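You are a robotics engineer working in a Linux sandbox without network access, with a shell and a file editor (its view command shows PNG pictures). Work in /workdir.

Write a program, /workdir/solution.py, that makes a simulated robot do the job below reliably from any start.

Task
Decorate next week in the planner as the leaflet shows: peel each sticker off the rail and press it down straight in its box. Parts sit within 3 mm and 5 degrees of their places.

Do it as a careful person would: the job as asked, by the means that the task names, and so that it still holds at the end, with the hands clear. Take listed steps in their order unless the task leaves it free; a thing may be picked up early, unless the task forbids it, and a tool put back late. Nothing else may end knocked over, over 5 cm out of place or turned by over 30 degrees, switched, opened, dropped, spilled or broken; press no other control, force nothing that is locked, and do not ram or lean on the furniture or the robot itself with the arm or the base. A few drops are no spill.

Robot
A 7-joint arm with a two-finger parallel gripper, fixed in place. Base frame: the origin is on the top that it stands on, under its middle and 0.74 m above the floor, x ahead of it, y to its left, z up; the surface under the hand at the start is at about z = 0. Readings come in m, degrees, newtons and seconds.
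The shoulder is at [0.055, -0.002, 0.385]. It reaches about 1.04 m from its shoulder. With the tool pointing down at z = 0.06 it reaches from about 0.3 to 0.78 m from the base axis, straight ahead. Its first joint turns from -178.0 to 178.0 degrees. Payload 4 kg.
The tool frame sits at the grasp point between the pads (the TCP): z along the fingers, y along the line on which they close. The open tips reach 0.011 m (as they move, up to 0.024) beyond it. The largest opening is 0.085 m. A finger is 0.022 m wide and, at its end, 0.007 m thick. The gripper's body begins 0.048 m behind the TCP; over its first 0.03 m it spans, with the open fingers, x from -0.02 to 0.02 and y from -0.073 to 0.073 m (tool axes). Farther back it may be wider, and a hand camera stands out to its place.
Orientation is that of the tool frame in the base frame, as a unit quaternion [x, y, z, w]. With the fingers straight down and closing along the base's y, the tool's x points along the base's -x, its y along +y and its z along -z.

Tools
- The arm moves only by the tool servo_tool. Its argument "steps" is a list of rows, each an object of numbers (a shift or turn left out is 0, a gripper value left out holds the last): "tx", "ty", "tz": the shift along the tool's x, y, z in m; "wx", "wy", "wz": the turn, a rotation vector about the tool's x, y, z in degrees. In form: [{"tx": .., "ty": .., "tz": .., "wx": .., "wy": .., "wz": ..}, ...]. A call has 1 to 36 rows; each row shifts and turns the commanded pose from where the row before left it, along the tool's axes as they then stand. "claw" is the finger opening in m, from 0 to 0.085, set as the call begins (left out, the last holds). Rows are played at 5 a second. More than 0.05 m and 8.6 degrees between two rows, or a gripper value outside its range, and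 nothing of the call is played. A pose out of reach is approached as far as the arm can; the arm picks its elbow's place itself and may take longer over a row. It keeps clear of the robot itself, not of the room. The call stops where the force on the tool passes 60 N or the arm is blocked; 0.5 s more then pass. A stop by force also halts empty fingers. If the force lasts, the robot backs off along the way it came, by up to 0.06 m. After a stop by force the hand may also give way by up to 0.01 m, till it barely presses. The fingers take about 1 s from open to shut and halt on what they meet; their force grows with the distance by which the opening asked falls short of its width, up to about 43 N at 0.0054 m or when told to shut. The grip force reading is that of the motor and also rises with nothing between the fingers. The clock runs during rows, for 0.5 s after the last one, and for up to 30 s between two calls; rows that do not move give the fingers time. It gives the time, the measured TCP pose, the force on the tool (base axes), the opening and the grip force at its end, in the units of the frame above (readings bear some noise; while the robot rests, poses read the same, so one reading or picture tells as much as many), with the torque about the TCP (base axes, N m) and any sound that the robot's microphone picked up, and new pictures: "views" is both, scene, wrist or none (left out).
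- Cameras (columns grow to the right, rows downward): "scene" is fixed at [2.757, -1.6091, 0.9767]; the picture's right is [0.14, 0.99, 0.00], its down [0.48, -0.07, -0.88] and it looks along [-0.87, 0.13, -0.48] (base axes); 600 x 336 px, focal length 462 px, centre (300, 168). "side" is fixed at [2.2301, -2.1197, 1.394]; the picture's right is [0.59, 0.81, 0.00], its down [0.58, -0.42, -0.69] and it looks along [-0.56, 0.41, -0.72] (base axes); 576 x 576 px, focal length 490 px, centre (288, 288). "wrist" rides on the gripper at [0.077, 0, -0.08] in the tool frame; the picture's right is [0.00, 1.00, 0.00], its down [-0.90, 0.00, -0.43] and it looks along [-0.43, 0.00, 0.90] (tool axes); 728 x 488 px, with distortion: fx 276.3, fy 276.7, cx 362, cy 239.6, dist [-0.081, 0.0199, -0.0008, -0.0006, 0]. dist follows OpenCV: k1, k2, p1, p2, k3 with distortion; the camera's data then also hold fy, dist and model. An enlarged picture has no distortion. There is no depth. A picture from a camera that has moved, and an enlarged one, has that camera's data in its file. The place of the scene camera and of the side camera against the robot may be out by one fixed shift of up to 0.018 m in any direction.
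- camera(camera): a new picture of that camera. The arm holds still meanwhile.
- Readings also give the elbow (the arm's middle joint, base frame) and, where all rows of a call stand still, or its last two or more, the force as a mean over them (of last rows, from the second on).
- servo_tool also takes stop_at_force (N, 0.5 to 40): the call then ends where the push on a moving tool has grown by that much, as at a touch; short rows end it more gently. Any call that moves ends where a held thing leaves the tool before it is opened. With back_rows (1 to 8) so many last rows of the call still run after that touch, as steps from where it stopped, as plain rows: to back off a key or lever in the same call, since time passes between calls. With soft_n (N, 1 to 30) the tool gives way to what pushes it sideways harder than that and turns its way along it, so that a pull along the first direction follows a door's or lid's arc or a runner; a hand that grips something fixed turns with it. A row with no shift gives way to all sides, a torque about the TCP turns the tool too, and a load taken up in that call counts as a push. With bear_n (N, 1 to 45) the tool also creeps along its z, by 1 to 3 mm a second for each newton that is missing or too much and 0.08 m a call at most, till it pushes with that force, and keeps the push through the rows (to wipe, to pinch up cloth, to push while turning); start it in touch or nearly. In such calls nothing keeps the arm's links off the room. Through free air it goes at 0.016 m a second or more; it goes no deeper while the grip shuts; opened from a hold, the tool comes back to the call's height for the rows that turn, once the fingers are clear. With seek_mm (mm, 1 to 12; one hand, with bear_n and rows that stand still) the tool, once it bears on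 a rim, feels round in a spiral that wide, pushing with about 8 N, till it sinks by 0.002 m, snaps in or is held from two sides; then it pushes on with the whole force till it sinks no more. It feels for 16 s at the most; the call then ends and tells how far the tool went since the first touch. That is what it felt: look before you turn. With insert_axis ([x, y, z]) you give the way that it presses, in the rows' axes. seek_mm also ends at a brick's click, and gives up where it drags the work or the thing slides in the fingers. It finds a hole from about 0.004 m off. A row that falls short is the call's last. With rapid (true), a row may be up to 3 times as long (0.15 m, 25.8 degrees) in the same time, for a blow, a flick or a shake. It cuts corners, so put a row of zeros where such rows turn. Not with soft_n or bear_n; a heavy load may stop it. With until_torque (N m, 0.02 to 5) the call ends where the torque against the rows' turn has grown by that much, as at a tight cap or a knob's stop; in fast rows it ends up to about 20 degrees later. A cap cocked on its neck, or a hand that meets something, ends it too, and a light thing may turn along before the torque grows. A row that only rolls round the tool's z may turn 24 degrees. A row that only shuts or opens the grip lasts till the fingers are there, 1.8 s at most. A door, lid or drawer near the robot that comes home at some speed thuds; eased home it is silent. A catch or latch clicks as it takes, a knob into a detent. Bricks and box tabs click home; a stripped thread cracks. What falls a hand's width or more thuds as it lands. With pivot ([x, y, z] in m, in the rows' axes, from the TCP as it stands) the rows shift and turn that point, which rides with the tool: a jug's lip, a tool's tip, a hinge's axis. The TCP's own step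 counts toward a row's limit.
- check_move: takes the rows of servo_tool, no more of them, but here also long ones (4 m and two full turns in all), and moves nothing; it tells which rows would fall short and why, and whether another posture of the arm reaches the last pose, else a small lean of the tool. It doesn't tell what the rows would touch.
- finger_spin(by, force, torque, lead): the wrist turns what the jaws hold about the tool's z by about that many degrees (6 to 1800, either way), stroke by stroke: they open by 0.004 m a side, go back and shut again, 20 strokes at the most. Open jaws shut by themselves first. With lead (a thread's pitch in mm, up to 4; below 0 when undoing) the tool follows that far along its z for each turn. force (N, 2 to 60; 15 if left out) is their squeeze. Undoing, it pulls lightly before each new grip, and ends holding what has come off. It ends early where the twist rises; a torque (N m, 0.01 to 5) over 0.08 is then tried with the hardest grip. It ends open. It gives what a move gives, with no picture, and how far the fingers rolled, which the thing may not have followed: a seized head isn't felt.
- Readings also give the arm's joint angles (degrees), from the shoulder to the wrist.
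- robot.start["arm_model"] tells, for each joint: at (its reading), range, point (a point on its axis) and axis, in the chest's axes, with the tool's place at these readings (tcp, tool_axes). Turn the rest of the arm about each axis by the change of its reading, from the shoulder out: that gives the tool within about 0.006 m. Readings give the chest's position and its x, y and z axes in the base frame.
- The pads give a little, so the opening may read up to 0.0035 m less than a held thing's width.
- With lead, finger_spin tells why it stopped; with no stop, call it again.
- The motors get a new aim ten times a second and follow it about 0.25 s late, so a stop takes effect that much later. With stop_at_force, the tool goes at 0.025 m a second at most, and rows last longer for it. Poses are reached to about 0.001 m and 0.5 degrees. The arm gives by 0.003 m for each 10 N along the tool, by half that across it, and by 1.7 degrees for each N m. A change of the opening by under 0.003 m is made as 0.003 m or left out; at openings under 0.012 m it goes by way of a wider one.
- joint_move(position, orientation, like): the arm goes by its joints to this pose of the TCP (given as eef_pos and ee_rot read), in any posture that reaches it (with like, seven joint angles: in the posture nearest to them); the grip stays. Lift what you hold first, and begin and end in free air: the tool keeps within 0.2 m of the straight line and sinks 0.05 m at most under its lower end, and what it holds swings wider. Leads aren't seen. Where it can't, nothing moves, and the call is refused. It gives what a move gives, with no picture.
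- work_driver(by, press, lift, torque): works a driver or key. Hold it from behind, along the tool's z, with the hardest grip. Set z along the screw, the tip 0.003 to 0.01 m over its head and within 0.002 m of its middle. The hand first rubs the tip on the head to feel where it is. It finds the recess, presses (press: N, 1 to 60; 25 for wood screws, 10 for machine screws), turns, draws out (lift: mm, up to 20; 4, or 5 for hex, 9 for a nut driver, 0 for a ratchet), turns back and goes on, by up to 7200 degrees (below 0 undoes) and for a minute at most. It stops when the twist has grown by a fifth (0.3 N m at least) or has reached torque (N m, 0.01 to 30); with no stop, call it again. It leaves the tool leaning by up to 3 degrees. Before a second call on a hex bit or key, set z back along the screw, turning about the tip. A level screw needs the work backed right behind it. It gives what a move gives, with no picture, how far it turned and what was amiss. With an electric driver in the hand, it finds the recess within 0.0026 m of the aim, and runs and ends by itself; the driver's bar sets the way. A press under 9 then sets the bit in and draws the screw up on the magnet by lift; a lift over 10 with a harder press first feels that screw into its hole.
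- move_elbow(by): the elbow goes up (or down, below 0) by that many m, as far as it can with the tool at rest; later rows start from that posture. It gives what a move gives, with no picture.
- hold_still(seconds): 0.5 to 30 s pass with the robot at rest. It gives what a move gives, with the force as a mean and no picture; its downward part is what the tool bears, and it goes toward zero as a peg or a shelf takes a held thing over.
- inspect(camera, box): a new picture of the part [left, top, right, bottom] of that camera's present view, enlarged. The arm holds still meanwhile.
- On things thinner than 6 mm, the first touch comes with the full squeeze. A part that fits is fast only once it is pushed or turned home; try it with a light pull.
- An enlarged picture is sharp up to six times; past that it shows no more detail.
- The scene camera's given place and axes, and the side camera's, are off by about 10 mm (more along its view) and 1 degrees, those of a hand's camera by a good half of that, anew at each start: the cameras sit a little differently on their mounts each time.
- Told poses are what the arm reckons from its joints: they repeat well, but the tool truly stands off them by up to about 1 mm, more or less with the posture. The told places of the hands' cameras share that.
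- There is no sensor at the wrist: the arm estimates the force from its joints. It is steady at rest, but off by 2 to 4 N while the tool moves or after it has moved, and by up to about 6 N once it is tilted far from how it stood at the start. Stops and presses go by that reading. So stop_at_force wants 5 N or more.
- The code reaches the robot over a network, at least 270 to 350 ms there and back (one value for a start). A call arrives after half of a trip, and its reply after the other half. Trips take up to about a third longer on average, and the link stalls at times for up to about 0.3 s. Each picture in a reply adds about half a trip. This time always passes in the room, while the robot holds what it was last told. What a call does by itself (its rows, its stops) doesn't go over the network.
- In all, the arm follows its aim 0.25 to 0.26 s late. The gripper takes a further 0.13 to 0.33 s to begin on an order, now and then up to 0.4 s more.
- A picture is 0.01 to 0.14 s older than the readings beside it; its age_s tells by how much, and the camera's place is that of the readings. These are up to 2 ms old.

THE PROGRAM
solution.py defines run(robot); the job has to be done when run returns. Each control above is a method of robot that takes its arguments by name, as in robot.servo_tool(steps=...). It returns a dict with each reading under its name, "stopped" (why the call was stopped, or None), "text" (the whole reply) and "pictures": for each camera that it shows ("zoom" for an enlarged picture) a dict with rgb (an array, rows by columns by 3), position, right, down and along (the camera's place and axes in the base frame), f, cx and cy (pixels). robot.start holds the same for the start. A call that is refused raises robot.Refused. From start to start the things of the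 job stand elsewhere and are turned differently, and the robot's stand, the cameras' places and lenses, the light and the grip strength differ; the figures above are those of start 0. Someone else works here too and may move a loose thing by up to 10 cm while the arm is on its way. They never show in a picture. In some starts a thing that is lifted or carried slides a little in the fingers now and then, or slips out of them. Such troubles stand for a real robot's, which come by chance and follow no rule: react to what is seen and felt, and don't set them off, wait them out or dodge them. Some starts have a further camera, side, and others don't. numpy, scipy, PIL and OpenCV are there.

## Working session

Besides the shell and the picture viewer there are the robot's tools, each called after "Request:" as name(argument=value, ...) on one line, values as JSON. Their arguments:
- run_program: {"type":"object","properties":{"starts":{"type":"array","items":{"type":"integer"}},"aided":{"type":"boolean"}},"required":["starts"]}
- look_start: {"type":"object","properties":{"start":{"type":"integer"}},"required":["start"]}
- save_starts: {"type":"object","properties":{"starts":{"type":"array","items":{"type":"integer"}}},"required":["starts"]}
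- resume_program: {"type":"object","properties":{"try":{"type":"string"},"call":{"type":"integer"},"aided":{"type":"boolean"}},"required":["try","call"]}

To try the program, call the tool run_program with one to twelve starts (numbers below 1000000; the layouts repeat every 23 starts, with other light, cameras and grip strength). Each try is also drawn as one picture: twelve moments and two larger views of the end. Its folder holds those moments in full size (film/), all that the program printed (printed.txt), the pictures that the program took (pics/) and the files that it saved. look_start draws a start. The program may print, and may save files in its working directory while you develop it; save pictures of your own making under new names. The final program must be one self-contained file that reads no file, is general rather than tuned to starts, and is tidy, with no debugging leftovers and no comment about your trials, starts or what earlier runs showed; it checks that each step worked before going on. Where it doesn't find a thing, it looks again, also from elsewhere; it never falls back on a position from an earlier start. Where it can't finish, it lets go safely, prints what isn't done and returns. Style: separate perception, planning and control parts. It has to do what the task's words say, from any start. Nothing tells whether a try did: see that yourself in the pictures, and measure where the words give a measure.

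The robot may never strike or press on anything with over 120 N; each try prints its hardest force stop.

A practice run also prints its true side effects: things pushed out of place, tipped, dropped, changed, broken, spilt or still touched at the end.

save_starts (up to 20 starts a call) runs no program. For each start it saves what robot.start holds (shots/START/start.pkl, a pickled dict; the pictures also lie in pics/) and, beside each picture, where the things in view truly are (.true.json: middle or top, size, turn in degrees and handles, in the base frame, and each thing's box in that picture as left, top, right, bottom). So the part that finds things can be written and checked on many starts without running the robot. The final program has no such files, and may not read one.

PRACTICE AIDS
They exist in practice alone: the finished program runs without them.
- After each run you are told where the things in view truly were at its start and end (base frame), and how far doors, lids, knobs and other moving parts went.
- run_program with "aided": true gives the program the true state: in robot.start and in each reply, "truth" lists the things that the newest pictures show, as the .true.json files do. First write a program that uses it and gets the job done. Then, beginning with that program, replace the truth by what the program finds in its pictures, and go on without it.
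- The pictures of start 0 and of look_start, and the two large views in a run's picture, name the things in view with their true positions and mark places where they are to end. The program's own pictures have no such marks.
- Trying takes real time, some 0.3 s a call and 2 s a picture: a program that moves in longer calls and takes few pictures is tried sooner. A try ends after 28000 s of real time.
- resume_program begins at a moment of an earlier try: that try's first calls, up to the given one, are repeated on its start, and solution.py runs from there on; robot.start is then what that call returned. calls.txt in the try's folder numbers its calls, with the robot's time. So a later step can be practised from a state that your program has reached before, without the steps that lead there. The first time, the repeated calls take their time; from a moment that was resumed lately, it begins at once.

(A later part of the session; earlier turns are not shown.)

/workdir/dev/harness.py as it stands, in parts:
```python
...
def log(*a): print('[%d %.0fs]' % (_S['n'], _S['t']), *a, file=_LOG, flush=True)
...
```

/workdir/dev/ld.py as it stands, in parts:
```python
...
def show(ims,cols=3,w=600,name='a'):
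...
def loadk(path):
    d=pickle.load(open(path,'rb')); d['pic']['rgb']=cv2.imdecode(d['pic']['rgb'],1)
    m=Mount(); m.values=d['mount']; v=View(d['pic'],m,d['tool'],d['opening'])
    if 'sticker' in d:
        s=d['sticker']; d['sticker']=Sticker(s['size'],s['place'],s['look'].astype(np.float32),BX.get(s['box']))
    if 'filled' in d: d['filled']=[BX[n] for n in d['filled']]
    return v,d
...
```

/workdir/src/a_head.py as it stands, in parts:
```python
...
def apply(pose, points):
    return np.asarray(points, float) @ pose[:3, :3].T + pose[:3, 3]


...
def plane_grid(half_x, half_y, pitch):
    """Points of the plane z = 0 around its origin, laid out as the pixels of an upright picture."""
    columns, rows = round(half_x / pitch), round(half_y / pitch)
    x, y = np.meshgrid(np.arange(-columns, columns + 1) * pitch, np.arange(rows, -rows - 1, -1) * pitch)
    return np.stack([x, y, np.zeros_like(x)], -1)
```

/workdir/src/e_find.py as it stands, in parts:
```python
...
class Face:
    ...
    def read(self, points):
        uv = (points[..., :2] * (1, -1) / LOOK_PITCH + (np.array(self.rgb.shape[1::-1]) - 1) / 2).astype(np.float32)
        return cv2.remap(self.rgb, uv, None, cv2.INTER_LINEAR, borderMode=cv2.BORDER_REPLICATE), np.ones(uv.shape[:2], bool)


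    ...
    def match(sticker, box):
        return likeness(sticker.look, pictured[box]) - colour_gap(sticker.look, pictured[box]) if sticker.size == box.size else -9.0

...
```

```bash
cd /workdir; cat src/g_plan.py; cat tmp/exp47.py; cat dev/harness.py
```

```text
# The wrist camera's place in the tool frame, and a direction from it in which nothing hides the view.
CAMERA_IN_TOOL = np.array([0.077, 0.0, -0.08])
CLEAR_SIGHT = np.array([-0.14, 0.0, 0.99])


def sighting(rotation, point, distance):
    """The tool pose of this orientation from which the camera sees a point at that distance."""
    return frame(rotation, np.asarray(point) - rotation @ (CAMERA_IN_TOOL + CLEAR_SIGHT * distance))


def plan_view(room, posture, point, distance, direction, across=None):
    """A posture near the given one from which the camera sees a point, as near as can be to a wished
    direction of sight and with the picture's long side along a wished axis; or None."""
    options = []
    for tilt, swing, roll in itertools.product((0, 15, 30, 45, 60), range(0, 360, 30), range(0, 360, 20)):
        if tilt == 0 and swing:
            continue
        rotation = (turn("z", swing) @ turn("y", 180 - tilt) @ turn("z", roll))[:3, :3]
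        pose = sighting(rotation, point, distance)
        if room.model.reach_strain(pose) < 1:
            off_sight = np.degrees(np.arccos(np.clip(rotation @ CLEAR_SIGHT @ direction, -1, 1)))
            off_axis = 0 if across is None else np.degrees(np.arccos(min(abs(rotation[:, 1] @ across), 1)))
            options.append(((off_sight + 0.7 * off_axis) / 40, pose))
    best = (np.inf, None)
    for cost, pose in sorted(options, key=lambda option: option[0]):
        if cost > best[0]:
            break
        for candidate in room.model.postures(pose):
            strain = room.model.strain(candidate)
            total = cost + strain + np.abs(candidate - posture).max() / 400
            if strain < 1 and total < best[0] and room.gap(candidate) > 0.03:
                best = (total, candidate)
    return best[1]


def middle_slope(tilt, far):
    """The slope of a springy strip's middle piece between a held piece and a far piece that rests on its edge."""
    middle = far
    for _ in range(8):
        a, b = np.cos(np.radians([middle, far]))
        middle = (tilt * b + far * (a + b)) / (a + 2 * b)
    return middle


class Hold:
    """A way to pinch a sticker by one end and to roll it off the rail and onto the page.

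    The sticker is taken as a strip that runs along y from the held end and bends in three stiff pieces.
    heading: the strip's turn against the sticker; skew: the fingers' turn against the strip, in its plane;
    side: on which side of the fingers the camera is.
    """

    LOOSE, PARTED = 0.005, 0.013  # openings of the fingers: to see whether the sticker stays, and to let it go
    HOVER = 8.0  # a slope of the far piece at which its glue does not yet touch
    CREEP = 0.0005  # how far the sticker slides out of the fingers each time that it is lifted and seated again

    def __init__(self, size, heading, skew, side):
        self.strip, self.skew = turn("z", heading), skew
        self.width, self.length = size if size == TALL else size[::-1]
        self.piece = self.length / 3
        self.bend = -self.piece / 2
        along = np.array([np.sin(np.radians(skew)), np.cos(np.radians(skew)), 0])
        across = side * np.array([along[1], -along[0], 0])
        pad = (np.linspace(-1, 1, 45)[:, None, None] * PAD_HALF_WIDTH * across
               - np.linspace(0, 0.035, 71)[:, None] * along).reshape(-1, 3)
        y = self.bend - 0.006 - pad[:, 1].max()
        if size == TALL:  # the pinched patch is centred on the end piece
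            x = -pad[pad[:, 1] + y > -self.length / 2, 0].mean()
        else:  # it lies on the part of the end piece that stands out over the rail's edge
            front = -np.sign(heading)
            x = front * (0.005 - (front * pad[:, 0]).min())
            y = min(y, self.bend - 0.010 - pad[np.abs(pad[:, 0] + x) < self.width / 2, 1].max())
        self.grip = frame(np.column_stack([across, np.cross(along, across), along]), (x, y, 0) - TIP_REACH * along)

    def opening(self, tilt):
        """The opening with which fingers at this tilt pass over and under the flat end piece."""
        return 2 * (self.piece * np.sin(np.radians(tilt)) + 0.004)

    def pose(self, place, tilt, along=0.0, up=0.0):
        """The tool pose with the held piece tilted about the first bend, and that bend shifted from its flat place."""
        return place @ self.strip @ shift(0, self.bend + along, up) @ turn("x", -tilt) @ shift(0, -self.bend) @ self.grip

    def bent(self, place, tilt, middle, far, height=0.0):
        """The tool pose with the pieces at these slopes and the far edge that high over its place."""
        slopes = np.radians([middle, far])
        return self.pose(place, tilt, self.piece * (2 - np.cos(slopes).sum()), self.piece * np.sin(slopes).sum() + height)

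    def slope_to(self, height):
        return np.degrees(np.arcsin(height / self.piece))

    def hanging(self, place, tilt, height):
        return self.bent(place, tilt, tilt, tilt, height)

    def rolling(self, place, tilt):
        """Tool poses from the first touch of the far edge till the far piece hovers."""
        return [self.bent(place, tilt, middle_slope(tilt, far), far) for far in np.linspace(tilt, self.HOVER, 7)]

    def seating(self, place, tilt):
        """Tool poses from there till the far piece lies flat and the first bend is just over the page."""
        return ([self.bent(place, tilt, middle_slope(tilt, far), far) for far in (self.HOVER, self.HOVER / 2)]
                + [self.bent(place, tilt, middle, 0) for middle in np.linspace(middle_slope(tilt, 0), self.slope_to(0.002), 3)])

    def before(self, place, tilt):
        """The tool pose in front of the rail from which the open fingers slide over the sticker's end."""
        return shift(*(place[:3, :3] @ (0, -0.013 if self.length == TALL[1] else -0.02, 0))) @ self.pose(place, tilt)

    def leaving(self, place, tilt):
        """Tool poses that draw the parted fingers off the sticker's end, and then up."""
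        return [self.pose(place, tilt, -1.25 * self.piece, up) for up in (0.002, 0.06)]

    def slack(self, tilt):
        """How far the sticker slides out of fingers that shut on it at this tilt and carry it to the page."""
        tilted, skewed = np.abs(np.sin(np.radians([tilt, self.skew])))
        return self.outward(0.0085 * tilted ** 4 + 0.0018 * skewed + 0.13 * (self.piece - TALL[1] / 3))

    def outward(self, distance):
        return shift(*apply(self.strip, (0, distance, 0)))

    def lying(self, points):
        """Which points of the sticker's frame lie flat on the page while its end is between the fingers."""
        return apply(inverse(self.strip), points)[..., 1] > self.bend + 0.9 * self.piece

    def dab_points(self):
        """In the sticker's frame: its middle, then two points on each piece from the far edge to the held end."""
        return apply(self.strip, [(0, 0, 0)] + [(side * (-1) ** i * self.width / 4, (1 - i) * self.piece, 0)
                                                for i in range(3) for side in (-1, 1)])


@dataclass
class Plan:
    hold: Hold
    pick_tilt: float
    lay_tilt: float
    posture: np.ndarray = None  # at the first pose of the legs

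    def legs(self, source, target):
        """The main tool poses from the rail, or with no source from the air, to the page, each with the fingers' opening."""
        hold, pick, lay, legs = self.hold, self.pick_tilt, self.lay_tilt, []
        if source is not None:
            before = hold.before(source, pick)
            legs += [(pose, hold.opening(pick)) for pose in (shift(z=0.05) @ before, before, hold.pose(source, pick))]
            legs += [(hold.hanging(source, pick, 0.025), 0.0)]
        legs += [(pose, 0.0) for pose in (hold.hanging(target, lay, 0.08), hold.hanging(target, lay, 0.0), hold.pose(target, lay))]
        return legs + [(pose, hold.PARTED) for pose in hold.leaving(target, lay)]


def holds_for(size, tried=()):
    """(cost, hold) for the ways to pinch a sticker of this size. The plainer and the less tried, the cheaper;
    a skew that brings the camera down toward the page costs more."""
    if size == TALL:
        holds = [(skew / 120, Hold(size, 0, side * skew, side))
                 for skew in (0, 8, 15, 18, 21, 25, 30, 38, 45, 50, 55, 60) for side in (1, -1)]
    else:
        holds = [(abs(skew - 8) / 120 + (side != end) * skew / 40, Hold(size, 90 * end, end * skew, side))
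                 for skew in (4, 8, 14, 22, 32, 44) for end in (1, -1) for side in (1, -1) if side == end or skew < 10]
    return [(cost + 0.3 * sum(np.allclose(hold.grip, other.grip) for other in tried), hold) for cost, hold in holds]


def plans_for(size, holds):
    """(cost, plan) for the ways to carry a sticker with these (cost, hold)s."""
    if size == TALL:
        picks = [(0.0, 35), (0.15, 45), (0.15, 26), (0.4, 55), (0.4, 18)]
        lays = [(0.0, 68), (0.2, 76), (0.3, 62), (0.45, 84)]
    else:
        picks = [(0.0, 35), (0.15, 45), (0.1, 26), (0.25, 18)]
        lays = [(0.0, 64), (0.1, 72), (0.15, 56), (0.35, 50), (0.25, 80), (0.4, 86)]
    return [(a + b + c, Plan(hold, pick, lay)) for (a, hold), (b, pick), (c, lay) in itertools.product(holds, picks, lays)]


def plan_sticker(room, posture, source, target, plans):
    """The plan with which the arm can best bring a sticker from the rail to its box, or None."""
    options = []
    for cost, plan in plans:
        legs = plan.legs(source, target)
        strain = max(room.model.reach_strain(goal) for goal, _ in legs)
        if strain < 1:
            options.append((cost + strain, cost, plan, legs))
    best = (np.inf, None)
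    for least, cost, plan, legs in sorted(options, key=lambda option: option[0]):
        if least > best[0] - 0.05:
            break
        for candidate in room.model.postures(legs[0][0]):
            known = cost + np.abs(candidate - posture).max() / 2000
            total = known + room.rate(candidate, legs, min(1.0, best[0] - known))
            if total < best[0]:
                best, plan.posture = (total, plan), candidate
    return best[1]


def dab_pose(rotation, point):
    """The tool pose of this orientation with the lowest part of the shut fingertips on a point."""
    corners = np.array([(x, y, TIP_REACH) for x in (-PAD_HALF_WIDTH, PAD_HALF_WIDTH) for y in (-0.0065, 0.0065)]) @ rotation.T
    weights = np.exp((corners[:, 2].min() - corners[:, 2]) / 0.001)
    return frame(rotation, point - weights @ corners / weights.sum())


def plan_dabs(room, posture, hold, place):
    """A posture from which the camera sees a lying sticker and the shut fingers can go on to press it down,
    as upright as can be; or None."""
    outward = np.cross(place[:3, 3] - room.model.shoulder, (0, 0, 1))
    outward /= np.linalg.norm(outward)
    best = (np.inf, None)
    for lean, spin in itertools.product((0, 10, -10, 20, 30, 40), (0, 180)):
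        if abs(lean) / 40 > best[0]:
            break
        rotation = (nudge(np.r_[0, 0, 0, outward * np.radians(lean)]) @ place @ hold.strip @ turn("z", spin) @ turn("x", 180))[:3, :3]
        dabs = [dab_pose(rotation, point) for point in apply(place, hold.dab_points())]
        legs = [(pose, 0.0) for pose in [shift(z=0.02) @ dabs[0]] + dabs]
        for candidate in room.model.postures(sighting(rotation, place[:3, 3], 0.17)):
            cost = abs(lean) / 40 + np.abs(candidate - posture).max() / 1000 + room.rate(candidate, legs)
            if cost < best[0]:
                best = (cost, candidate)
    return best[1]
MODE = ('red', -0.008, 0.0, 0.008, 0.016, 0.0077)
def decorate(job):
    hand = job.hand; name, y, x, high, step, deep = MODE
    def state(tag):
        hand.look(); t = [t for n, t in _S['truth'].items() if n.startswith(name)][0]
        print(tag, t['centre'], t['yaw'], 'tilt', t['tilt'], t['foot_top_z']); return t
    t = state('start')
    R = hand.pose[:3, :3]; place = level(*t['centre'][:2], 0.020, t['yaw'])
    d = dab_pose(R, apply(place, (x, y, 0)))
    hand.move([shift(z=0.03) @ d, shift(z=high) @ d], 0.02)
    hand._follow([shift(z=-deep) @ d] * 2, step)
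    print(MODE, 'z %.1f' % ((hand.pose[2, 3] - d[2, 3]) * 1000), hand.reading['wrist_force'])
    hand._follow([d, shift(z=0.04) @ d], 0.02)
    state('end')
Job.decorate = decorate
Job.stand_clear = Job.report = lambda j: 0


# ---- dev harness
import pickle, time as _time, traceback
np.set_printoptions(precision=2, suppress=True, linewidth=170)
_LOG = open("log.txt", "w"); _CALLS = open("mycalls.txt", "w"); _S = dict(n=0, truth={}, pics=0, job=None, t=0, name='', t0=_time.time(), fresh=set())
def log(*a): print('[%d %.0fs]' % (_S['n'], _S['t']), *a, file=_LOG, flush=True)
def fmt(T): return 'None' if T is None else '(%.1f %.1f %.1f | %.1f)' % (*(T[:3, 3] * 1000), yaw_of(T))
_STD = ('time', 'eef_pos', 'ee_rot', 'wrist_force', 'mean force', 'moment', 'finger_gap', 'gripper_force', 'joint angles', 'elbow', "joints allow a turn about the tool's z of", 'chest position', 'chest axes')
class _Proxy:
    def __init__(s, r):
        s.r = r; s.start = r.start; s.Refused = r.Refused; s.note(r.start)
    def note(s, rep):
        _S['t'] = rep.get('time', _S['t'])
        if rep.get('truth'):
            _S['fresh'] = {t['name'] for t in rep['truth']}
            for t in rep['truth']: _S['truth'][t['name']] = t
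    def __getattr__(s, k):
        f = getattr(s.r, k)
        def g(**kw):
            _S['n'] += 1; t0, c0 = _time.time(), _time.process_time()
            try: rep = f(**kw)
            except s.Refused as e:
                log('REFUSED', k, str(e)[:200]); raise
            s.note(rep); print(_S['n'], k, len(kw.get('steps', [])), 'sim %.1f' % _S['t'], 'at %.1f took %.1f cpu %.1f' % (t0 - _S['t0'], _time.time() - t0, c0), rep.get('eef_pos'), rep.get('wrist_force'), rep.get('finger_gap'), (rep.get('stopped') or '')[:50], file=_CALLS, flush=True)
            st = rep.get('stopped')
            if st and 'as much as was asked' not in st: log('STOP', k, st[:90], rep.get('wrist_force'))
            odd = [l for l in rep.get('text', '').split('\n') if l and l.split(':')[0] not in _STD and k not in ('camera', 'inspect') and not l.startswith('stopped')]
            if odd: log('TEXT', k, ' | '.join(odd)[:200])
            return rep
        return g
def true_page():
    t = _S['truth'].get('open weekly planner')
    if t: return level(*t['centre'][:2], 0.02, t['yaw'])
_NAMES = {'SAT row 3': 'blue', 'MON row 2': 'yellow', 'WED row 3': 'green', 'THU row 2': 'black', 'NOTES row 1': 'teal', 'SUN row 2': 'red', 'FRI row 1': 'pink', 'TUE row 1': 'brown', 'SAT-SUN strip': 'purple', 'MON-TUE strip': 'orange'}
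def true_of(sticker):
    for n, t in _S['truth'].items():
        if sticker.box and n.startswith(_NAMES.get(sticker.box.name, '?')) and n in _S['fresh']: return t
def true_err(sticker):
    t, P = true_of(sticker), true_page()
    if t is None or P is None: return ''
    return 'TRUE ' + fmt(inverse(P @ sticker.box.place) @ level(*t['centre'], t['yaw'])) + ' tilt %g z %s' % (t['tilt'], np.round(np.array(t['foot_top_z']) * 1000))
def wrap(owner, name, after=None, before=None):
    f = owner[name] if isinstance(owner, dict) else getattr(owner, name)
    def g(*a, **k):
        if before: before(*a, **k)
        r = f(*a, **k)
        if after: after(r, *a, **k)
        return r
    if isinstance(owner, dict): owner[name] = g
    else: setattr(owner, name, g)
G = globals()
_view_init = View.__init__
def _vi(s, picture, mount=None, tool=None, opening=0.0):
    _view_init(s, picture, mount, tool, opening); s.picture, s.opening, s.n = picture, opening, _S['n']
View.__init__ = _vi
def keep(view, tag, **extra):
    pic = dict(view.picture); pic['rgb'] = cv2.imencode('.png', pic['rgb'])[1]
    pickle.dump(dict(pic=pic, tool=view.tool, opening=view.opening, mount=view.mount.values, truth=[_S['truth'][n] for n in _S['fresh']], **extra), open('%03d_%s.pkl' % (view.n, tag), 'wb'))
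def sd(s): return dict(size=s.size, place=s.place, look=s.look.astype(np.float16), box=s.box and s.box.name)
wrap(G, 'guess_planner', lambda r, *a: log('guess %.2f' % r[0], fmt(r[1])))
wrap(G, 'spot_planner', lambda r, v, *a: (log('spot', fmt(r), 'true', fmt(true_page())), keep(v, 'spot')))
wrap(G, 'find_planner', lambda r, v, g, *a: (log(' planner', fmt(r[0]), r[1] and len(r[1].rays)), r[0] is None and keep(v, 'noplanner', guess=g)))
wrap(G, 'calibrate', lambda r, *a: log('calib', r[0] * 1000, fmt(r[1]), 'misfit %.1f' % (r[2] * 1000)))
wrap(G, 'find_rail', lambda r, v, g: log('rail at', fmt(None if r is None else inverse(g) @ r), _S['face']))
wrap(G, 'find_leaflet', lambda r, v, p: (log('leaflet', fmt(None if r is None else inverse(p) @ r), _S['face']), keep(v, 'leaflet', rail=p)))
wrap(G, 'read_leaflet', lambda r, *a: log('read', r and len(r)))
wrap(G, 'find_stickers', lambda r, v, p, k: (log('rail', ' '.join('%.1f/%.1f/%.1f' % (s.place[0, 3] * 1000, s.place[1, 3] * 1000, yaw_of(s.place)) for s in r)), keep(v, 'rail', rail=p)))
wrap(G, 'assign_boxes', lambda r, s, p: log('assign', [_NAMES.get(k.box and k.box.name) for k in s], 'left', [b.name for b in r][:3]))
wrap(G, 'plan_sticker', lambda p, *a: log('plan', p and '%d/%d side %d tilts %d/%d' % (yaw_of(p.hold.strip), p.hold.skew, np.sign((inverse(turn('z', -p.hold.skew)) @ p.hold.grip)[0, 0]), p.pick_tilt, p.lay_tilt), p and np.round(p.posture)))
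wrap(G, 'find_on_rail', lambda r, v, p, s: (log('on rail', fmt(None if r[0] is None else inverse(p @ s.place) @ r[0])), keep(v, 'onrail', rail=p, sticker=sd(s))))
wrap(Pattern, 'find', lambda r, *a: _S.update(face='%.2f' % r[0]))
wrap(G, 'track_planner', lambda r, v, p, f: (_S.update(fit=fmt(None if r is None else inverse(p @ f[-1].place) @ r @ f[-1].place) + ' ' + _S['face']), (r is None or apart(r, p)[0] > 0.002) and log('track', _S['fit']), r is None and keep(v, 'notrack', page=p, filled=[b.name for b in f])))
wrap(G, 'is_on_rail', lambda r, v, p, s: (log('still', r, _S['face'], _S['area']), r or keep(v, 'still', place=p, sticker=sd(s))))
wrap(G, 'match_face', lambda r, *a: _S.update(area='%.0f' % (r[2] * 1e6), face='%.2f' % r[0]))
def _oib(r, v, p, s, filled, part):
    whole = part is everything
    tag = 'lies' if whole else 'seat%d' % round(v.opening * 1000)
    t = true_of(s); h = _S['job'].hand
    tr = '' if t is None else 'T' + fmt(inverse(p @ s.box.place) @ level(*t['centre'], t['yaw'])) + ' t%g' % t['tilt']
    log(tag, _S['face'], fmt(r), 'a' + _S['area'], tr, 'pg', _S['fit'], 'lag %.1f' % ((h.pose[2, 3] - h.aim[2, 3]) * 1000), true_err(s) if whole else '')
    keep(v, tag, page=p, sticker=sd(s), filled=[b.name for b in filled], hold=None if whole else (yaw_of(part.__self__.strip), part.__self__.skew))
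wrap(G, 'offset_in_box', _oib)
wrap(Job, 'peel', lambda r, j, *a: log('peeled gap', j.hand.opening), lambda j, s, *a: log('=====', _NAMES.get(s.box.name), 'real %.0f' % (_time.time() - _S['t0'])))
wrap(Hand, 'press', lambda r, h, w, g, *f: _S.setdefault('pr', []).append('%.1f/%.1f/%.0f' % ((h.pose[2, 3] - g[2, 3]) * 1000, (h.pose[2, 3] - h.aim[2, 3]) * 1000, h.reading['wrist_force'][2])))
wrap(Job, 'press_down', lambda *a: log('presses', ' '.join(_S.pop('pr', []))))
wrap(Trouble, '__init__', before=lambda s, m: log('TROUBLE', m))
wrap(Job, '__init__', lambda r, j, *a: _S.update(job=j))
CAP = 1e9
def _cap(j, *a):
    if _time.time() - _S['t0'] > CAP: raise Trouble('time cap')
wrap(Job, 'make_fast', lambda r, j, *a: _cap(j))
_run = run
def run(robot):
    try: _run(_Proxy(robot))
    except Exception:
        log(traceback.format_exc()); print(traceback.format_exc()[-400:])
    log('end real %.0f' % (_time.time() - _S['t0']))
```

```bash
cd /workdir; ls runs | tr '\n' ' '; cat dev/t65.py; cat dev/ld.py; grep -n "" runs/046_start47/log.txt | sed -n 18,50p
```

```text
002_start1 004_start0 005_start16 006_start16 007_start16 008_start16 009_start16 010_start16 011_start16 012_start16 013_start16 014_start16 015_start16 016_start16 017_start16 018_start0 019_start0 020_start0 021_start0 022_start1 022_start16 022_start3 022_start5 023_start28 023_start5 023_start51 023_start74 024_start28 024_start5 024_start51 024_start74 025_start0 025_start1 025_start16 025_start28 025_start3 025_start5 026_start0 027_start28 027_start5 027_start74 028_start0 028_start1 028_start16 028_start18 028_start19 028_start2 028_start5 028_start7 029_start0 029_start1 029_start12 029_start16 029_start19 029_start2 029_start5 029_start7 030_start11 030_start18 030_start22 030_start3 030_start39 030_start4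 030_start42 030_start6 031_start11 031_start18 031_start22 031_start3 031_start39 031_start4 031_start42 031_start6 032_start1 032_start16 032_start18 032_start22 032_start3 032_start39 032_start4 032_start6 033_start1 033_start16 033_start18 033_start22 033_start3 033_start39 033_start4 033_start6 034_start119 034_start167 034_start23009 034_start2317 034_start260 034_start393 034_start46020 034_start933 035_start1 036_start1 037_start1 038_start1 039_start1 040_start1 042_start25 042_start393 042_start41 042_start48 042_start62 042_start64 044_start25 044_start26 044_start27 044_start32 044_start34 044_start36 044_start38 044_start43 044_start45 044_start64 044_start71 044_start87 046_start25 046_start43 046_start47 046_start56 046_start59 046_start60 046_start71 046_start73 047_start47 import glob,re,collections,numpy as np,sys
for run in sys.argv[1:]:
  rows=[]
  for d in sorted(glob.glob('/workdir/runs/%s*'%run)):
    cur=None
    for l in open(d+'/log.txt'):
        if '=====' in l: cur=dict(run=d[14:],name=l.split()[3],ev=[]); rows.append(cur)
        m=re.search(r'\] (seat\d+|lies) .* T\((\S+) (\S+) (\S+) [^)]*\) t(\d+) ',l)
        if m: cur['ev'].append((m[1],float(m[5]),float(m[4]),re.search(r'z \[.*',l)))
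  n=collections.Counter(); pl=collections.Counter()
  for r in rows:
    L=[e for e in r['ev'] if e[0]=='lies']
    if len(L)<2: continue
    n[L[-1][1]]+=1; pl[L[0][1]]+=1
    if L[-1][1]>0 or L[0][1]>2: print(r['run'],r['name'],[(e[0],e[1]) for e in r['ev'][-5:]],L[0][3][0],L[-1][3][0])
  print(run,'final',sorted(n.items()),'before dabs',sorted(pl.items()))
  for tag in ('seat[3-7]$','seat1.'):
    t=[e[1] for r in rows for e in r['ev'] if re.match(tag,e[0])]; print(tag,len(t),'0:',np.mean(np.array(t)==0).round(2),'1-7:',np.mean([0<x<8 for x in t]).round(2),'8+',np.mean(np.array(t)>=8).round(2))
import glob,pickle,sys,os,time
for _f in sorted(glob.glob('/workdir/src/[a-y]_*.py')): exec(compile(open(_f).read(),_f,'exec'))
np.set_printoptions(precision=4, suppress=True, linewidth=170)
def loadv(path,mount=None,opening=0.0):
    d=pickle.load(open(path,'rb'))
    tool=frame(Rotation.from_quat(d['ee_rot']).as_matrix(),d['eef_pos'])
    v=View(d['pic'],mount,tool,d.get('gap',opening)); v.truth=d.get('truth'); return v
def show(ims,cols=3,w=600,name='a'):
    out=[]
    for im in ims:
        im=np.clip(im,0,255).astype(np.uint8)
        if im.ndim==2: im=np.dstack([im]*3)
        out.append(cv2.resize(im,(w,max(1,int(im.shape[0]*w/im.shape[1]))),interpolation=cv2.INTER_AREA if w<im.shape[1] else cv2.INTER_LINEAR))
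    h=max(i.shape[0] for i in out); out=[cv2.copyMakeBorder(i,0,h-i.shape[0]+2,0,2,0) for i in out]
    while len(out)%cols: out.append(out[0]*0)
    cv2.imwrite(f'/workdir/pics/{name}.png',np.vstack([np.hstack(out[i:i+cols]) for i in range(0,len(out),cols)])[:,:,::-1])
BX={b.name:b for b in BOXES}
def loadk(path):
    d=pickle.load(open(path,'rb')); d['pic']['rgb']=cv2.imdecode(d['pic']['rgb'],1)
    m=Mount(); m.values=d['mount']; v=View(d['pic'],m,d['tool'],d['opening'])
    if 'sticker' in d:
        s=d['sticker']; d['sticker']=Sticker(s['size'],s['place'],s['look'].astype(np.float32),BX.get(s['box']))
    if 'filled' in d: d['filled']=[BX[n] for n in d['filled']]
    return v,d
def fmt(T): return 'None' if T is None else '(%.1f %.1f %.1f | %.1f)' % (*(T[:3, 3] * 1000), yaw_of(T))
import json
_CAM=frame(np.column_stack([(0,1,0),(-0.9026,0,-0.4305),(-0.4305,0,0.9026)]),(0.077,0,-0.08))
def loadp(path,mount,opening=0.0):
    j=json.load(open(path+'.json')); j['rgb']=cv2.imread(path+'.png')[:,:,::-1]
    m=Mount(); m.values=mount
    v=View(j,m); return View(j,m,v.told@inverse(_CAM),opening)
def overlay(v,P,marks=None):
    im=v.rgb.copy(); im[v.clear==0]=im[v.clear==0]*0.6+np.array([90,0,0])
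    if marks is not None:
        for p,n in zip(v.pixels(apply(P,marks.points)),marks.normals): cv2.circle(im,tuple(np.round(p).astype(int)),2,(0,200,0) if n[0] else (255,0,255),-1)
    return im
18:[13 31s] calib [ 3.18 -0.11  9.39 -3.54  8.25 -8.37] (531.8 402.1 20.6 | 179.9) misfit 0.4
19:[16 38s] guess 0.95 (531.7 398.1 20.0 | 0.0)
20:[16 38s]  planner (531.5 402.4 20.9 | 179.9) 146
21:[16 38s] spot (531.5 402.4 20.9 | 179.9) true (530.0 402.0 20.0 | -180.0)
22:[16 38s] rail at (-1.0 1.0 0.0 | -0.0) 0.89
23:[18 43s]  planner (531.6 402.3 20.8 | 179.9) 148
24:[20 48s] leaflet (68.0 236.9 50.1 | 17.0) 0.71
25:[20 48s] read 10
26:[22 53s] rail -315.5/2.5/0.3 -173.3/1.5/0.3 -92.0/2.8/-0.3 -31.0/3.0/0.0 30.2/3.0/0.3 89.6/2.8/-0.3 -254.3/2.0/0.9
27:[22 53s] assign ['blue', 'purple', 'green', 'black', 'teal', 'red', 'yellow'] left ['TUE row 1', 'FRI row 1', 'MON-TUE strip']
28:[24 58s] rail 253.7/3.0/0.3 314.5/2.8/-1.2 172.5/1.5/0.3
29:[24 58s] assign ['blue', 'purple', 'green', 'black', 'teal', 'red', 'yellow', 'pink', 'brown', 'orange'] left []
30:[24 58s] ===== red real 89
31:[24 58s] plan 0/-8 side -1 tilts 35/68 [ 58.  70.   0.  60.  33.  96. -65.]
32:[27 69s] on rail (1.9 0.5 0.0 | 0.3)
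33:[30 76s] still True 0.97 1538
34:[32 79s] still True 0.94 1377
35:[35 87s] peeled gap 0.0004
36:[40 95s] seat0 0.96 (0.0 0.0 0.0 | 0.0) a572 T(1.4 4.4 7.2 | 0.0) t6 pg (0.0 0.1 0.1 | 0.0) 0.97 lag -0.4 
37:[43 99s] seat5 0.97 (0.0 0.0 0.0 | 0.0) a586 T(1.0 2.4 6.3 | 0.1) t0 pg (0.4 0.0 0.1 | -0.0) 0.96 lag 3.4 
38:[45 102s] seat13 0.96 (0.0 0.0 0.0 | 0.0) a444 T(1.0 1.5 6.2 | 0.0) t9 pg (0.0 -0.1 0.2 | 0.0) 0.97 lag 0.5 
39:[50 112s] lies 0.95 (0.0 -0.5 0.0 | 0.8) a1803 T(1.1 -0.0 2.5 | 0.1) t9 pg (-0.1 -0.5 -0.1 | -0.0) 0.97 lag 0.2 TRUE (-0.5 -0.3 3.0 | 0.0) tilt 9 z [20. 25.]
40:[60 136s] lies 0.95 (-0.0 0.2 0.0 | 0.4) a1803 T(1.3 -0.0 0.3 | 0.1) t9 pg (-0.2 0.0 0.1 | -0.1) 0.98 lag 0.1 TRUE (-0.5 -0.3 1.0 | 0.0) tilt 9 z [20. 23.]
41:[60 136s] presses -0.5/3.0/6 1.4/9.1/18 -0.2/7.5/14 -0.1/7.6/15 1.2/8.9/18 1.1/8.8/18 1.0/8.7/18 1.2/8.9/19
42:[60 136s] ===== pink real 291
43:[60 136s] plan 0/0 side -1 tilts 35/68 [ 68.  64.   0.  76.  18.  92. -76.]
44:[63 142s] on rail (0.2 0.8 0.0 | -0.3)
45:[66 148s] still True 0.82 1726
46:[68 152s] still True 0.61 1490
47:[71 160s] peeled gap 0.0004
48:[76 169s] seat0 0.82 (-0.2 -0.5 0.0 | -0.4) a591 T(1.0 3.8 8.0 | 0.1) t8 pg (0.2 -0.2 0.3 | 0.0) 0.93 lag 0.0 
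49:[79 174s] seat5 0.82 (-0.0 -0.5 0.0 | -0.4) a587 T(1.1 2.9 5.8 | 0.1) t0 pg (-0.1 -0.0 0.5 | -0.0) 0.90 lag 3.3 
50:[81 176s] seat13 0.81 (-0.0 -0.5 0.0 | -0.4) a479 T(1.2 0.9 4.1 | 0.1) t0 pg (-0.1 -0.1 0.2 | 0.0) 0.89 lag 1.8 
```

```bash
cd /workdir; sed -n 1,110p src/d_search.py
```

```text
def tone(rgb, pitch=None):
    """Log brightness and two log colour ratios: a change of light or colour cast only adds to them."""
    r, g, b = np.moveaxis(np.log(np.asarray(rgb, np.float32) + 12), -1, 0)
    return np.stack([(r + g + b) / 7.5, r - g, b - (r + g) / 2], -1)


def ink(rgb, pitch):
    """How much darker each pixel is than the paper around it, up to the darkness of a printed line."""
    grey = rgb.mean(-1)
    size = 2 * round(0.004 / pitch) + 1
    paper = cv2.morphologyEx(grey, cv2.MORPH_CLOSE, np.ones((size, size), np.uint8))
    return cv2.GaussianBlur(np.minimum(1 - grey / (paper + 1), 0.35), (0, 0), 1.0)[..., None]


def whiteness(rgb, pitch):
    return np.log(rgb.min(-1, keepdims=True) + 12)


def whiter(rgb, pitch):
    """Whether each pixel is whiter or less white than those around it, however faintly."""
    white = whiteness(rgb, pitch)
    return np.tanh((cv2.GaussianBlur(white, (0, 0), 1.0) - cv2.GaussianBlur(white, (0, 0), 0.01 / pitch)) / 0.15)[..., None]


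class Pattern:
    """The expected look of a flat thing, to be searched for in a view."""

    HIDDEN = -1.0  # the score of a place of which the view shows too little

    def __init__(self, rgb, mask, pitch, describe):
        self.pitch, self.describe = pitch, describe
        self.features = describe(rgb.astype(np.float32), pitch)
        self.mask = mask.astype(np.float32)
        self.half = (np.array(mask.shape[::-1]) - 1) / 2 * pitch

    def scores(self, rgb, shown, least_share):
        """Normalised correlation at every offset, over the pixels that the view shows."""
        def slide(a, b):
            return cv2.matchTemplate(a, b, cv2.TM_CCORR)

        shown = shown.astype(np.float32)
        count = np.maximum(slide(shown, self.mask), 1)
        product = power = own_power = 0
        for seen, own in zip(np.moveaxis(self.describe(rgb, self.pitch), -1, 0), np.moveaxis(self.features, -1, 0)):
            seen, own = seen - seen.mean(), own - own.mean()
            seen_sum, own_sum = slide(seen * shown, self.mask), slide(shown, own * self.mask)
            product = product + slide(seen * shown, own * self.mask) - seen_sum * own_sum / count
            power = power + slide(seen * seen * shown, self.mask) - seen_sum ** 2 / count
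            own_power = own_power + slide(shown, own * own * self.mask) - own_sum ** 2 / count
        share = count / self.mask.sum()
        score = product / np.sqrt(np.maximum(power, 0.1 * own_power).clip(1e-6) * own_power.clip(1e-6))
        return np.where(share >= least_share, score * share ** 0.2, self.HIDDEN)

    def find(self, view, planes, reach, least_share=0.5):
        """The best (score, frame) within a reach (x, y) of the origins of the given planes."""
        grid = plane_grid(self.half[0] + reach[0], self.half[1] + reach[1], self.pitch)
        best = (self.HIDDEN, planes[0])
        for plane in planes:
            scores = self.scores(*view.read(apply(plane, grid)), least_share)
            row, column = np.unravel_index(np.argmax(scores), scores.shape)
            if scores[row, column] > best[0]:
                x, y = column - (scores.shape[1] - 1) / 2, (scores.shape[0] - 1) / 2 - row
                best = (float(scores[row, column]), plane @ shift(x * self.pitch, y * self.pitch))
        return best


def turned(pose, yaws):
    return [pose @ turn("z", yaw) for yaw in yaws]


class Print:
    """The printed lines of the planner's pages."""

    PITCH, HALF = 0.0001, (0.2, 0.12)
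    PAPER, LINE, BAND = (220, 220, 220), (105, 110, 120), (85, 100, 150)

    def __init__(self):
        columns, rows = (2 * round(half / self.PITCH) + 1 for half in self.HALF)
        sheet = np.full((rows, columns, 3), self.PAPER, np.uint8)
        for box in BOXES:
            w, h = box.outline
            cv2.rectangle(sheet, self._pixel(box.x - w, box.y + h), self._pixel(box.x + w, box.y - h), self.LINE, 4)
            if box.size == TALL:
                cv2.rectangle(sheet, self._pixel(box.x - w, box.y + h + 0.0023),
                              self._pixel(box.x + w, box.y + h + 0.0007), self.BAND, -1)
        self.levels = [sheet]
        for _ in range(5):
            self.levels.append(cv2.pyrDown(self.levels[-1]))

    def _pixel(self, x, y):
        return round((x + self.HALF[0]) / self.PITCH), round((self.HALF[1] - y) / self.PITCH)

    def read(self, points, blur):
        """Colours at a 2D array of page points, as blurred as pixels of that size show them."""
        index = int(np.clip(round(np.log2(blur / self.PITCH)), 0, len(self.levels) - 1))
        uv = (points[..., :2] * (1, -1) + self.HALF) / (self.PITCH * 2 ** index)
        return cv2.remap(self.levels[index], uv.astype(np.float32), None, cv2.INTER_LINEAR,
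                         borderMode=cv2.BORDER_REPLICATE).astype(np.float32)


PRINT = Print()


def on_pages(points):
    x, y = np.abs(points[..., 0]), np.abs(points[..., 1])
    return (x > SPIRAL_HALF_WIDTH) & (x < PAGES_HALF[0]) & (y < PAGES_HALF[1])
```

```bash
cd /workdir; python3 dev/t65.py 029 030 031 032 033 034 046 2>&1 | cut -c1-220
```

```text
numpy/_core/fromnumeric.py:3860: RuntimeWarning: Mean of empty slice.
  return _methods._mean(a, axis=axis, dtype=dtype,
numpy/_core/_methods.py:144: RuntimeWarning: invalid value encountered in scalar divide
  ret = ret.dtype.type(ret / rcount)
029_start1 yellow [('seat0', 0.0), ('seat5', 0.0), ('seat13', 8.0), ('lies', 8.0), ('lies', 8.0)] z [20. 25.] z [20. 23.]
029 final [(0.0, 53), (8.0, 1)] before dabs [(0.0, 43), (1.0, 10), (8.0, 1)]
seat[3-7]$ 58 0: 0.64 1-7: 0.19 8+ 0.17
seat1. 55 0: 0.13 1-7: 0.36 8+ 0.51
030_start4 black [('seat0', 0.0), ('seat5', 1.0), ('lies', 1.0), ('lies', 1.0), ('lies', 1.0)] z [20. 22.] z [20. 22.]
030 final [(0.0, 65), (1.0, 1)] before dabs [(0.0, 54), (1.0, 11), (2.0, 1)]
seat[3-7]$ 79 0: 0.34 1-7: 0.3 8+ 0.35
seat1. 65 0: 0.14 1-7: 0.18 8+ 0.68
031 final [] before dabs []
seat[3-7]$ 88 0: 0.15 1-7: 0.12 8+ 0.73
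seat1. 81 0: 0.12 1-7: 0.02 8+ 0.85
032 final [] before dabs []
seat[3-7]$ 190 0: 0.24 1-7: 0.32 8+ 0.44
seat1. 170 0: 0.12 1-7: 0.13 8+ 0.75
033 final [] before dabs []
seat[3-7]$ 0 0: nan 1-7: nan 8+ nan
seat1. 0 0: nan 1-7: nan 8+ nan
034_start2317 teal [('seat0', 0.0), ('seat5', 0.0), ('seat13', 5.0), ('lies', 5.0), ('lies', 5.0)] z [20. 23.] z [20. 22.]
034_start933 black [('seat0', 1.0), ('seat5', 0.0), ('seat12', 0.0), ('lies', 3.0), ('lies', 0.0)] z [20. 24.] z [20. 20.]
034 final [(0.0, 68), (5.0, 1)] before dabs [(0.0, 56), (1.0, 11), (3.0, 1), (5.0, 1)]
seat[3-7]$ 72 0: 0.88 1-7: 0.12 8+ 0.0
seat1. 69 0: 0.52 1-7: 0.09 8+ 0.39
046_start47 red [('seat0', 6.0), ('seat5', 0.0), ('seat13', 9.0), ('lies', 9.0), ('lies', 9.0)] z [20. 25.] z [20. 23.]
046 final [(0.0, 23), (9.0, 1)] before dabs [(0.0, 23), (9.0, 1)]
seat[3-7]$ 23 0: 0.83 1-7: 0.13 8+ 0.04
seat1. 24 0: 0.62 1-7: 0.04 8+ 0.33
```

```bash
cd /workdir; for r in 035 036 037 038 039 040; do echo == $r; cat runs/${r}_start1/printed.txt | cut -c1-200 | head -20; done; cat runs/047_start47/printed.txt; ls runs/046_start47 | head -50; sed -n 36,52p runs/046_start47/mycalls.txt
```

```text
== 035
Not done: no sticker is placed.
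== 036
Not done: no sticker is placed.
== 037
Not done: no sticker is placed.
== 038
Not done: no sticker is placed.
== 039
Not done: no sticker is placed.
== 040
Not done: no sticker is placed.
start [0.366, 0.392, 0.023] -180.0 tilt 9 [0.02, 0.025]
('red', -0.008, 0.0, 0.008, 0.016, 0.0077) z 2.8 [-2.0, -2.7, 20.0]
end [0.366, 0.392, 0.023] -180.0 tilt 9 [0.02, 0.025]
003_spot.pkl
016_spot.pkl
020_leaflet.pkl
022_rail.pkl
024_rail.pkl
027_onrail.pkl
040_seat0.pkl
043_seat5.pkl
045_seat13.pkl
050_lies.pkl
060_lies.pkl
063_onrail.pkl
076_seat0.pkl
079_seat5.pkl
081_seat13.pkl
086_lies.pkl
096_lies.pkl
099_onrail.pkl
113_seat0.pkl
116_seat5.pkl
118_seat14.pkl
124_lies.pkl
134_lies.pkl
calls.txt
film
film.png
log.txt
mycalls.txt
pics
printed.txt
solution.py
36 servo_tool 5 sim 89.3 at 142.2 took 6.0 cpu 12.2 [0.3645, 0.3918, 0.1592] [-0.6, 0.8, -1.0] 0.0004 
37 camera 0 sim 89.3 at 148.3 took 2.6 cpu 12.2 None None None 
38 servo_tool 4 sim 91.8 at 151.2 took 6.3 cpu 12.5 [0.365, 0.3928, 0.0793] [-0.7, 0.7, 0.1] 0.0004 
39 servo_tool 12 sim 95.1 at 157.5 took 14.7 cpu 12.6 [0.365, 0.4118, 0.0513] [0.0, 0.5, -1.9] 0.0004 
40 camera 0 sim 95.1 at 172.1 took 4.4 cpu 12.6 None None None 
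41 servo_tool 3 sim 97.9 at 177.1 took 14.4 cpu 13.2 [0.3653, 0.412, 0.0492] [-1.0, -2.0, 6.1] 0.0004 
42 servo_tool 3 sim 99.3 at 191.5 took 6.3 cpu 13.2 [0.3653, 0.414, 0.0456] [1.0, 0.6, 5.8] 0.005 
43 camera 0 sim 99.3 at 197.9 took 2.9 cpu 13.2 None None None 
44 servo_tool 3 sim 101.9 at 201.4 took 8.2 cpu 13.9 [0.3653, 0.4129, 0.0467] [1.1, -0.1, 1.8] 0.0133 
45 camera 0 sim 101.9 at 209.6 took 4.3 cpu 13.9 None None None 
46 servo_tool 9 sim 105.8 at 214.6 took 8.7 cpu 14.5 [0.3649, 0.4319, 0.0514] [0.5, -0.9, -1.0] 0.013 
47 servo_tool 2 sim 107.2 at 223.3 took 1.5 cpu 14.5 [0.3656, 0.432, 0.1097] [-0.5, -0.5, 0.0] 0.013 
48 servo_tool 3 sim 109.1 at 224.7 took 2.0 cpu 14.5 [0.3655, 0.4321, 0.1096] [-0.5, -0.6, -0.3] 0.0 
49 joint_move 0 sim 112.1 at 226.8 took 4.2 cpu 14.6 [0.314, 0.3915, 0.1092] [-0.6, 0.4, 0.3] 0.0 
50 camera 0 sim 112.1 at 231.0 took 2.3 cpu 14.6 None None None 
51 servo_tool 4 sim 114.9 at 233.9 took 2.9 cpu 15.2 [0.3673, 0.3926, 0.0496] [0.4, 0.4, 0.0] 0.0 
52 servo_tool 2 sim 116.2 at 236.8 took 3.3 cpu 15.2 [0.3677, 0.3926, 0.046] [-4.4, -2.6, 18.4] 0.0 
```

```bash
cd /workdir/dev; cat > t80.py <<'EOF'
from ld import *
import re
def cases(runs,tag='seat1'):
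    for run in runs:
        for d in sorted(glob.glob('/workdir/runs/%s*'%run)):
            name=None
            for l in open(d+'/log.txt'):
                if '=====' in l: name=l.split()[3]
                m=re.match(r'\[(\d+) \d+s\] (%s\d*) .* T\((\S+) (\S+) (\S+) [^)]*\) t(\d+) '%tag,l)
                if m:
                    p='%s/%03d_%s.pkl'%(d,int(m[1]),m[2])
                    if os.path.exists(p): yield p,name,int(m[6])
if __name__=='__main__':
    import collections
    for run in ('029','030','032','034','046'):
        C=list(cases([run])); print(run,len(C),sorted(collections.Counter(c[2] for c in C).items()))
    ims=[]
    sel=['/workdir/runs/046_start47/045_seat13.pkl']+[c[0] for c in cases(['034_start2317']) if c[2]==5]+[c[0] for c in cases(['029_start1']) if c[2]==8][:1]+[c[0] for c in cases(['046']) if c[2]==0][:3]+[c[0] for c in cases(['046']) if c[2]>15][:2]
    for p in sel:
        v,d=loadk(p); s=d['sticker']; print(p,d.get('hold'))
        g=plane_grid(0.045,0.045,0.0002); rgb,sh=v.read(apply(d['page']@s.box.place,g)); rgb[~sh]=rgb[~sh]*0.6+np.array([90,0,0]); ims.append(rgb)
    show(ims,4,400)
EOF
python3 t80.py
```

```text
029 55 [(0, 7), (6, 5), (7, 15), (8, 6), (9, 4), (10, 3), (11, 1), (12, 2), (18, 3), (19, 1), (20, 3), (21, 2), (22, 1), (24, 1), (25, 1)]
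030 65 [(0, 9), (2, 4), (3, 1), (4, 1), (7, 6), (8, 8), (9, 10), (10, 3), (11, 1), (12, 3), (15, 3), (17, 4), (18, 6), (19, 3), (20, 1), (21, 1), (23, 1)]
032 172 [(0, 22), (1, 1), (3, 1), (5, 1), (6, 6), (7, 13), (8, 10), (9, 4), (10, 6), (11, 7), (12, 6), (13, 3), (14, 4), (15, 12), (16, 3), (17, 2), (18, 7), (19, 7), (20, 4), (21, 11), (22, 12), (23, 8), (24, 7), (25, 7), (27, 3), (28, 2), (29, 2), (30, 1)]
034 69 [(0, 36), (3, 1), (4, 1), (5, 1), (6, 2), (7, 1), (8, 1), (11, 4), (12, 1), (14, 3), (15, 2), (16, 1), (17, 5), (18, 3), (19, 3), (20, 1), (21, 2), (23, 1)]
046 24 [(0, 15), (4, 1), (9, 1), (15, 2), (17, 1), (19, 1), (21, 2), (24, 1)]
/workdir/runs/046_start47/045_seat13.pkl (0.0, -8)
/workdir/runs/034_start2317/219_seat13.pkl (0.0, 15)
/workdir/runs/029_start1/101_seat13.pkl (0.0, -50)
/workdir/runs/046_start25/051_seat12.pkl (0.0, 0)
/workdir/runs/046_start43/052_seat12.pkl (0.0, 25)
/workdir/runs/046_start43/094_seat13.pkl (0.0, 38)
/workdir/runs/046_start25/134_seat13.pkl (-90.0, -44)
/workdir/runs/046_start56/161_seat13.pkl (-90.0, -22)
```

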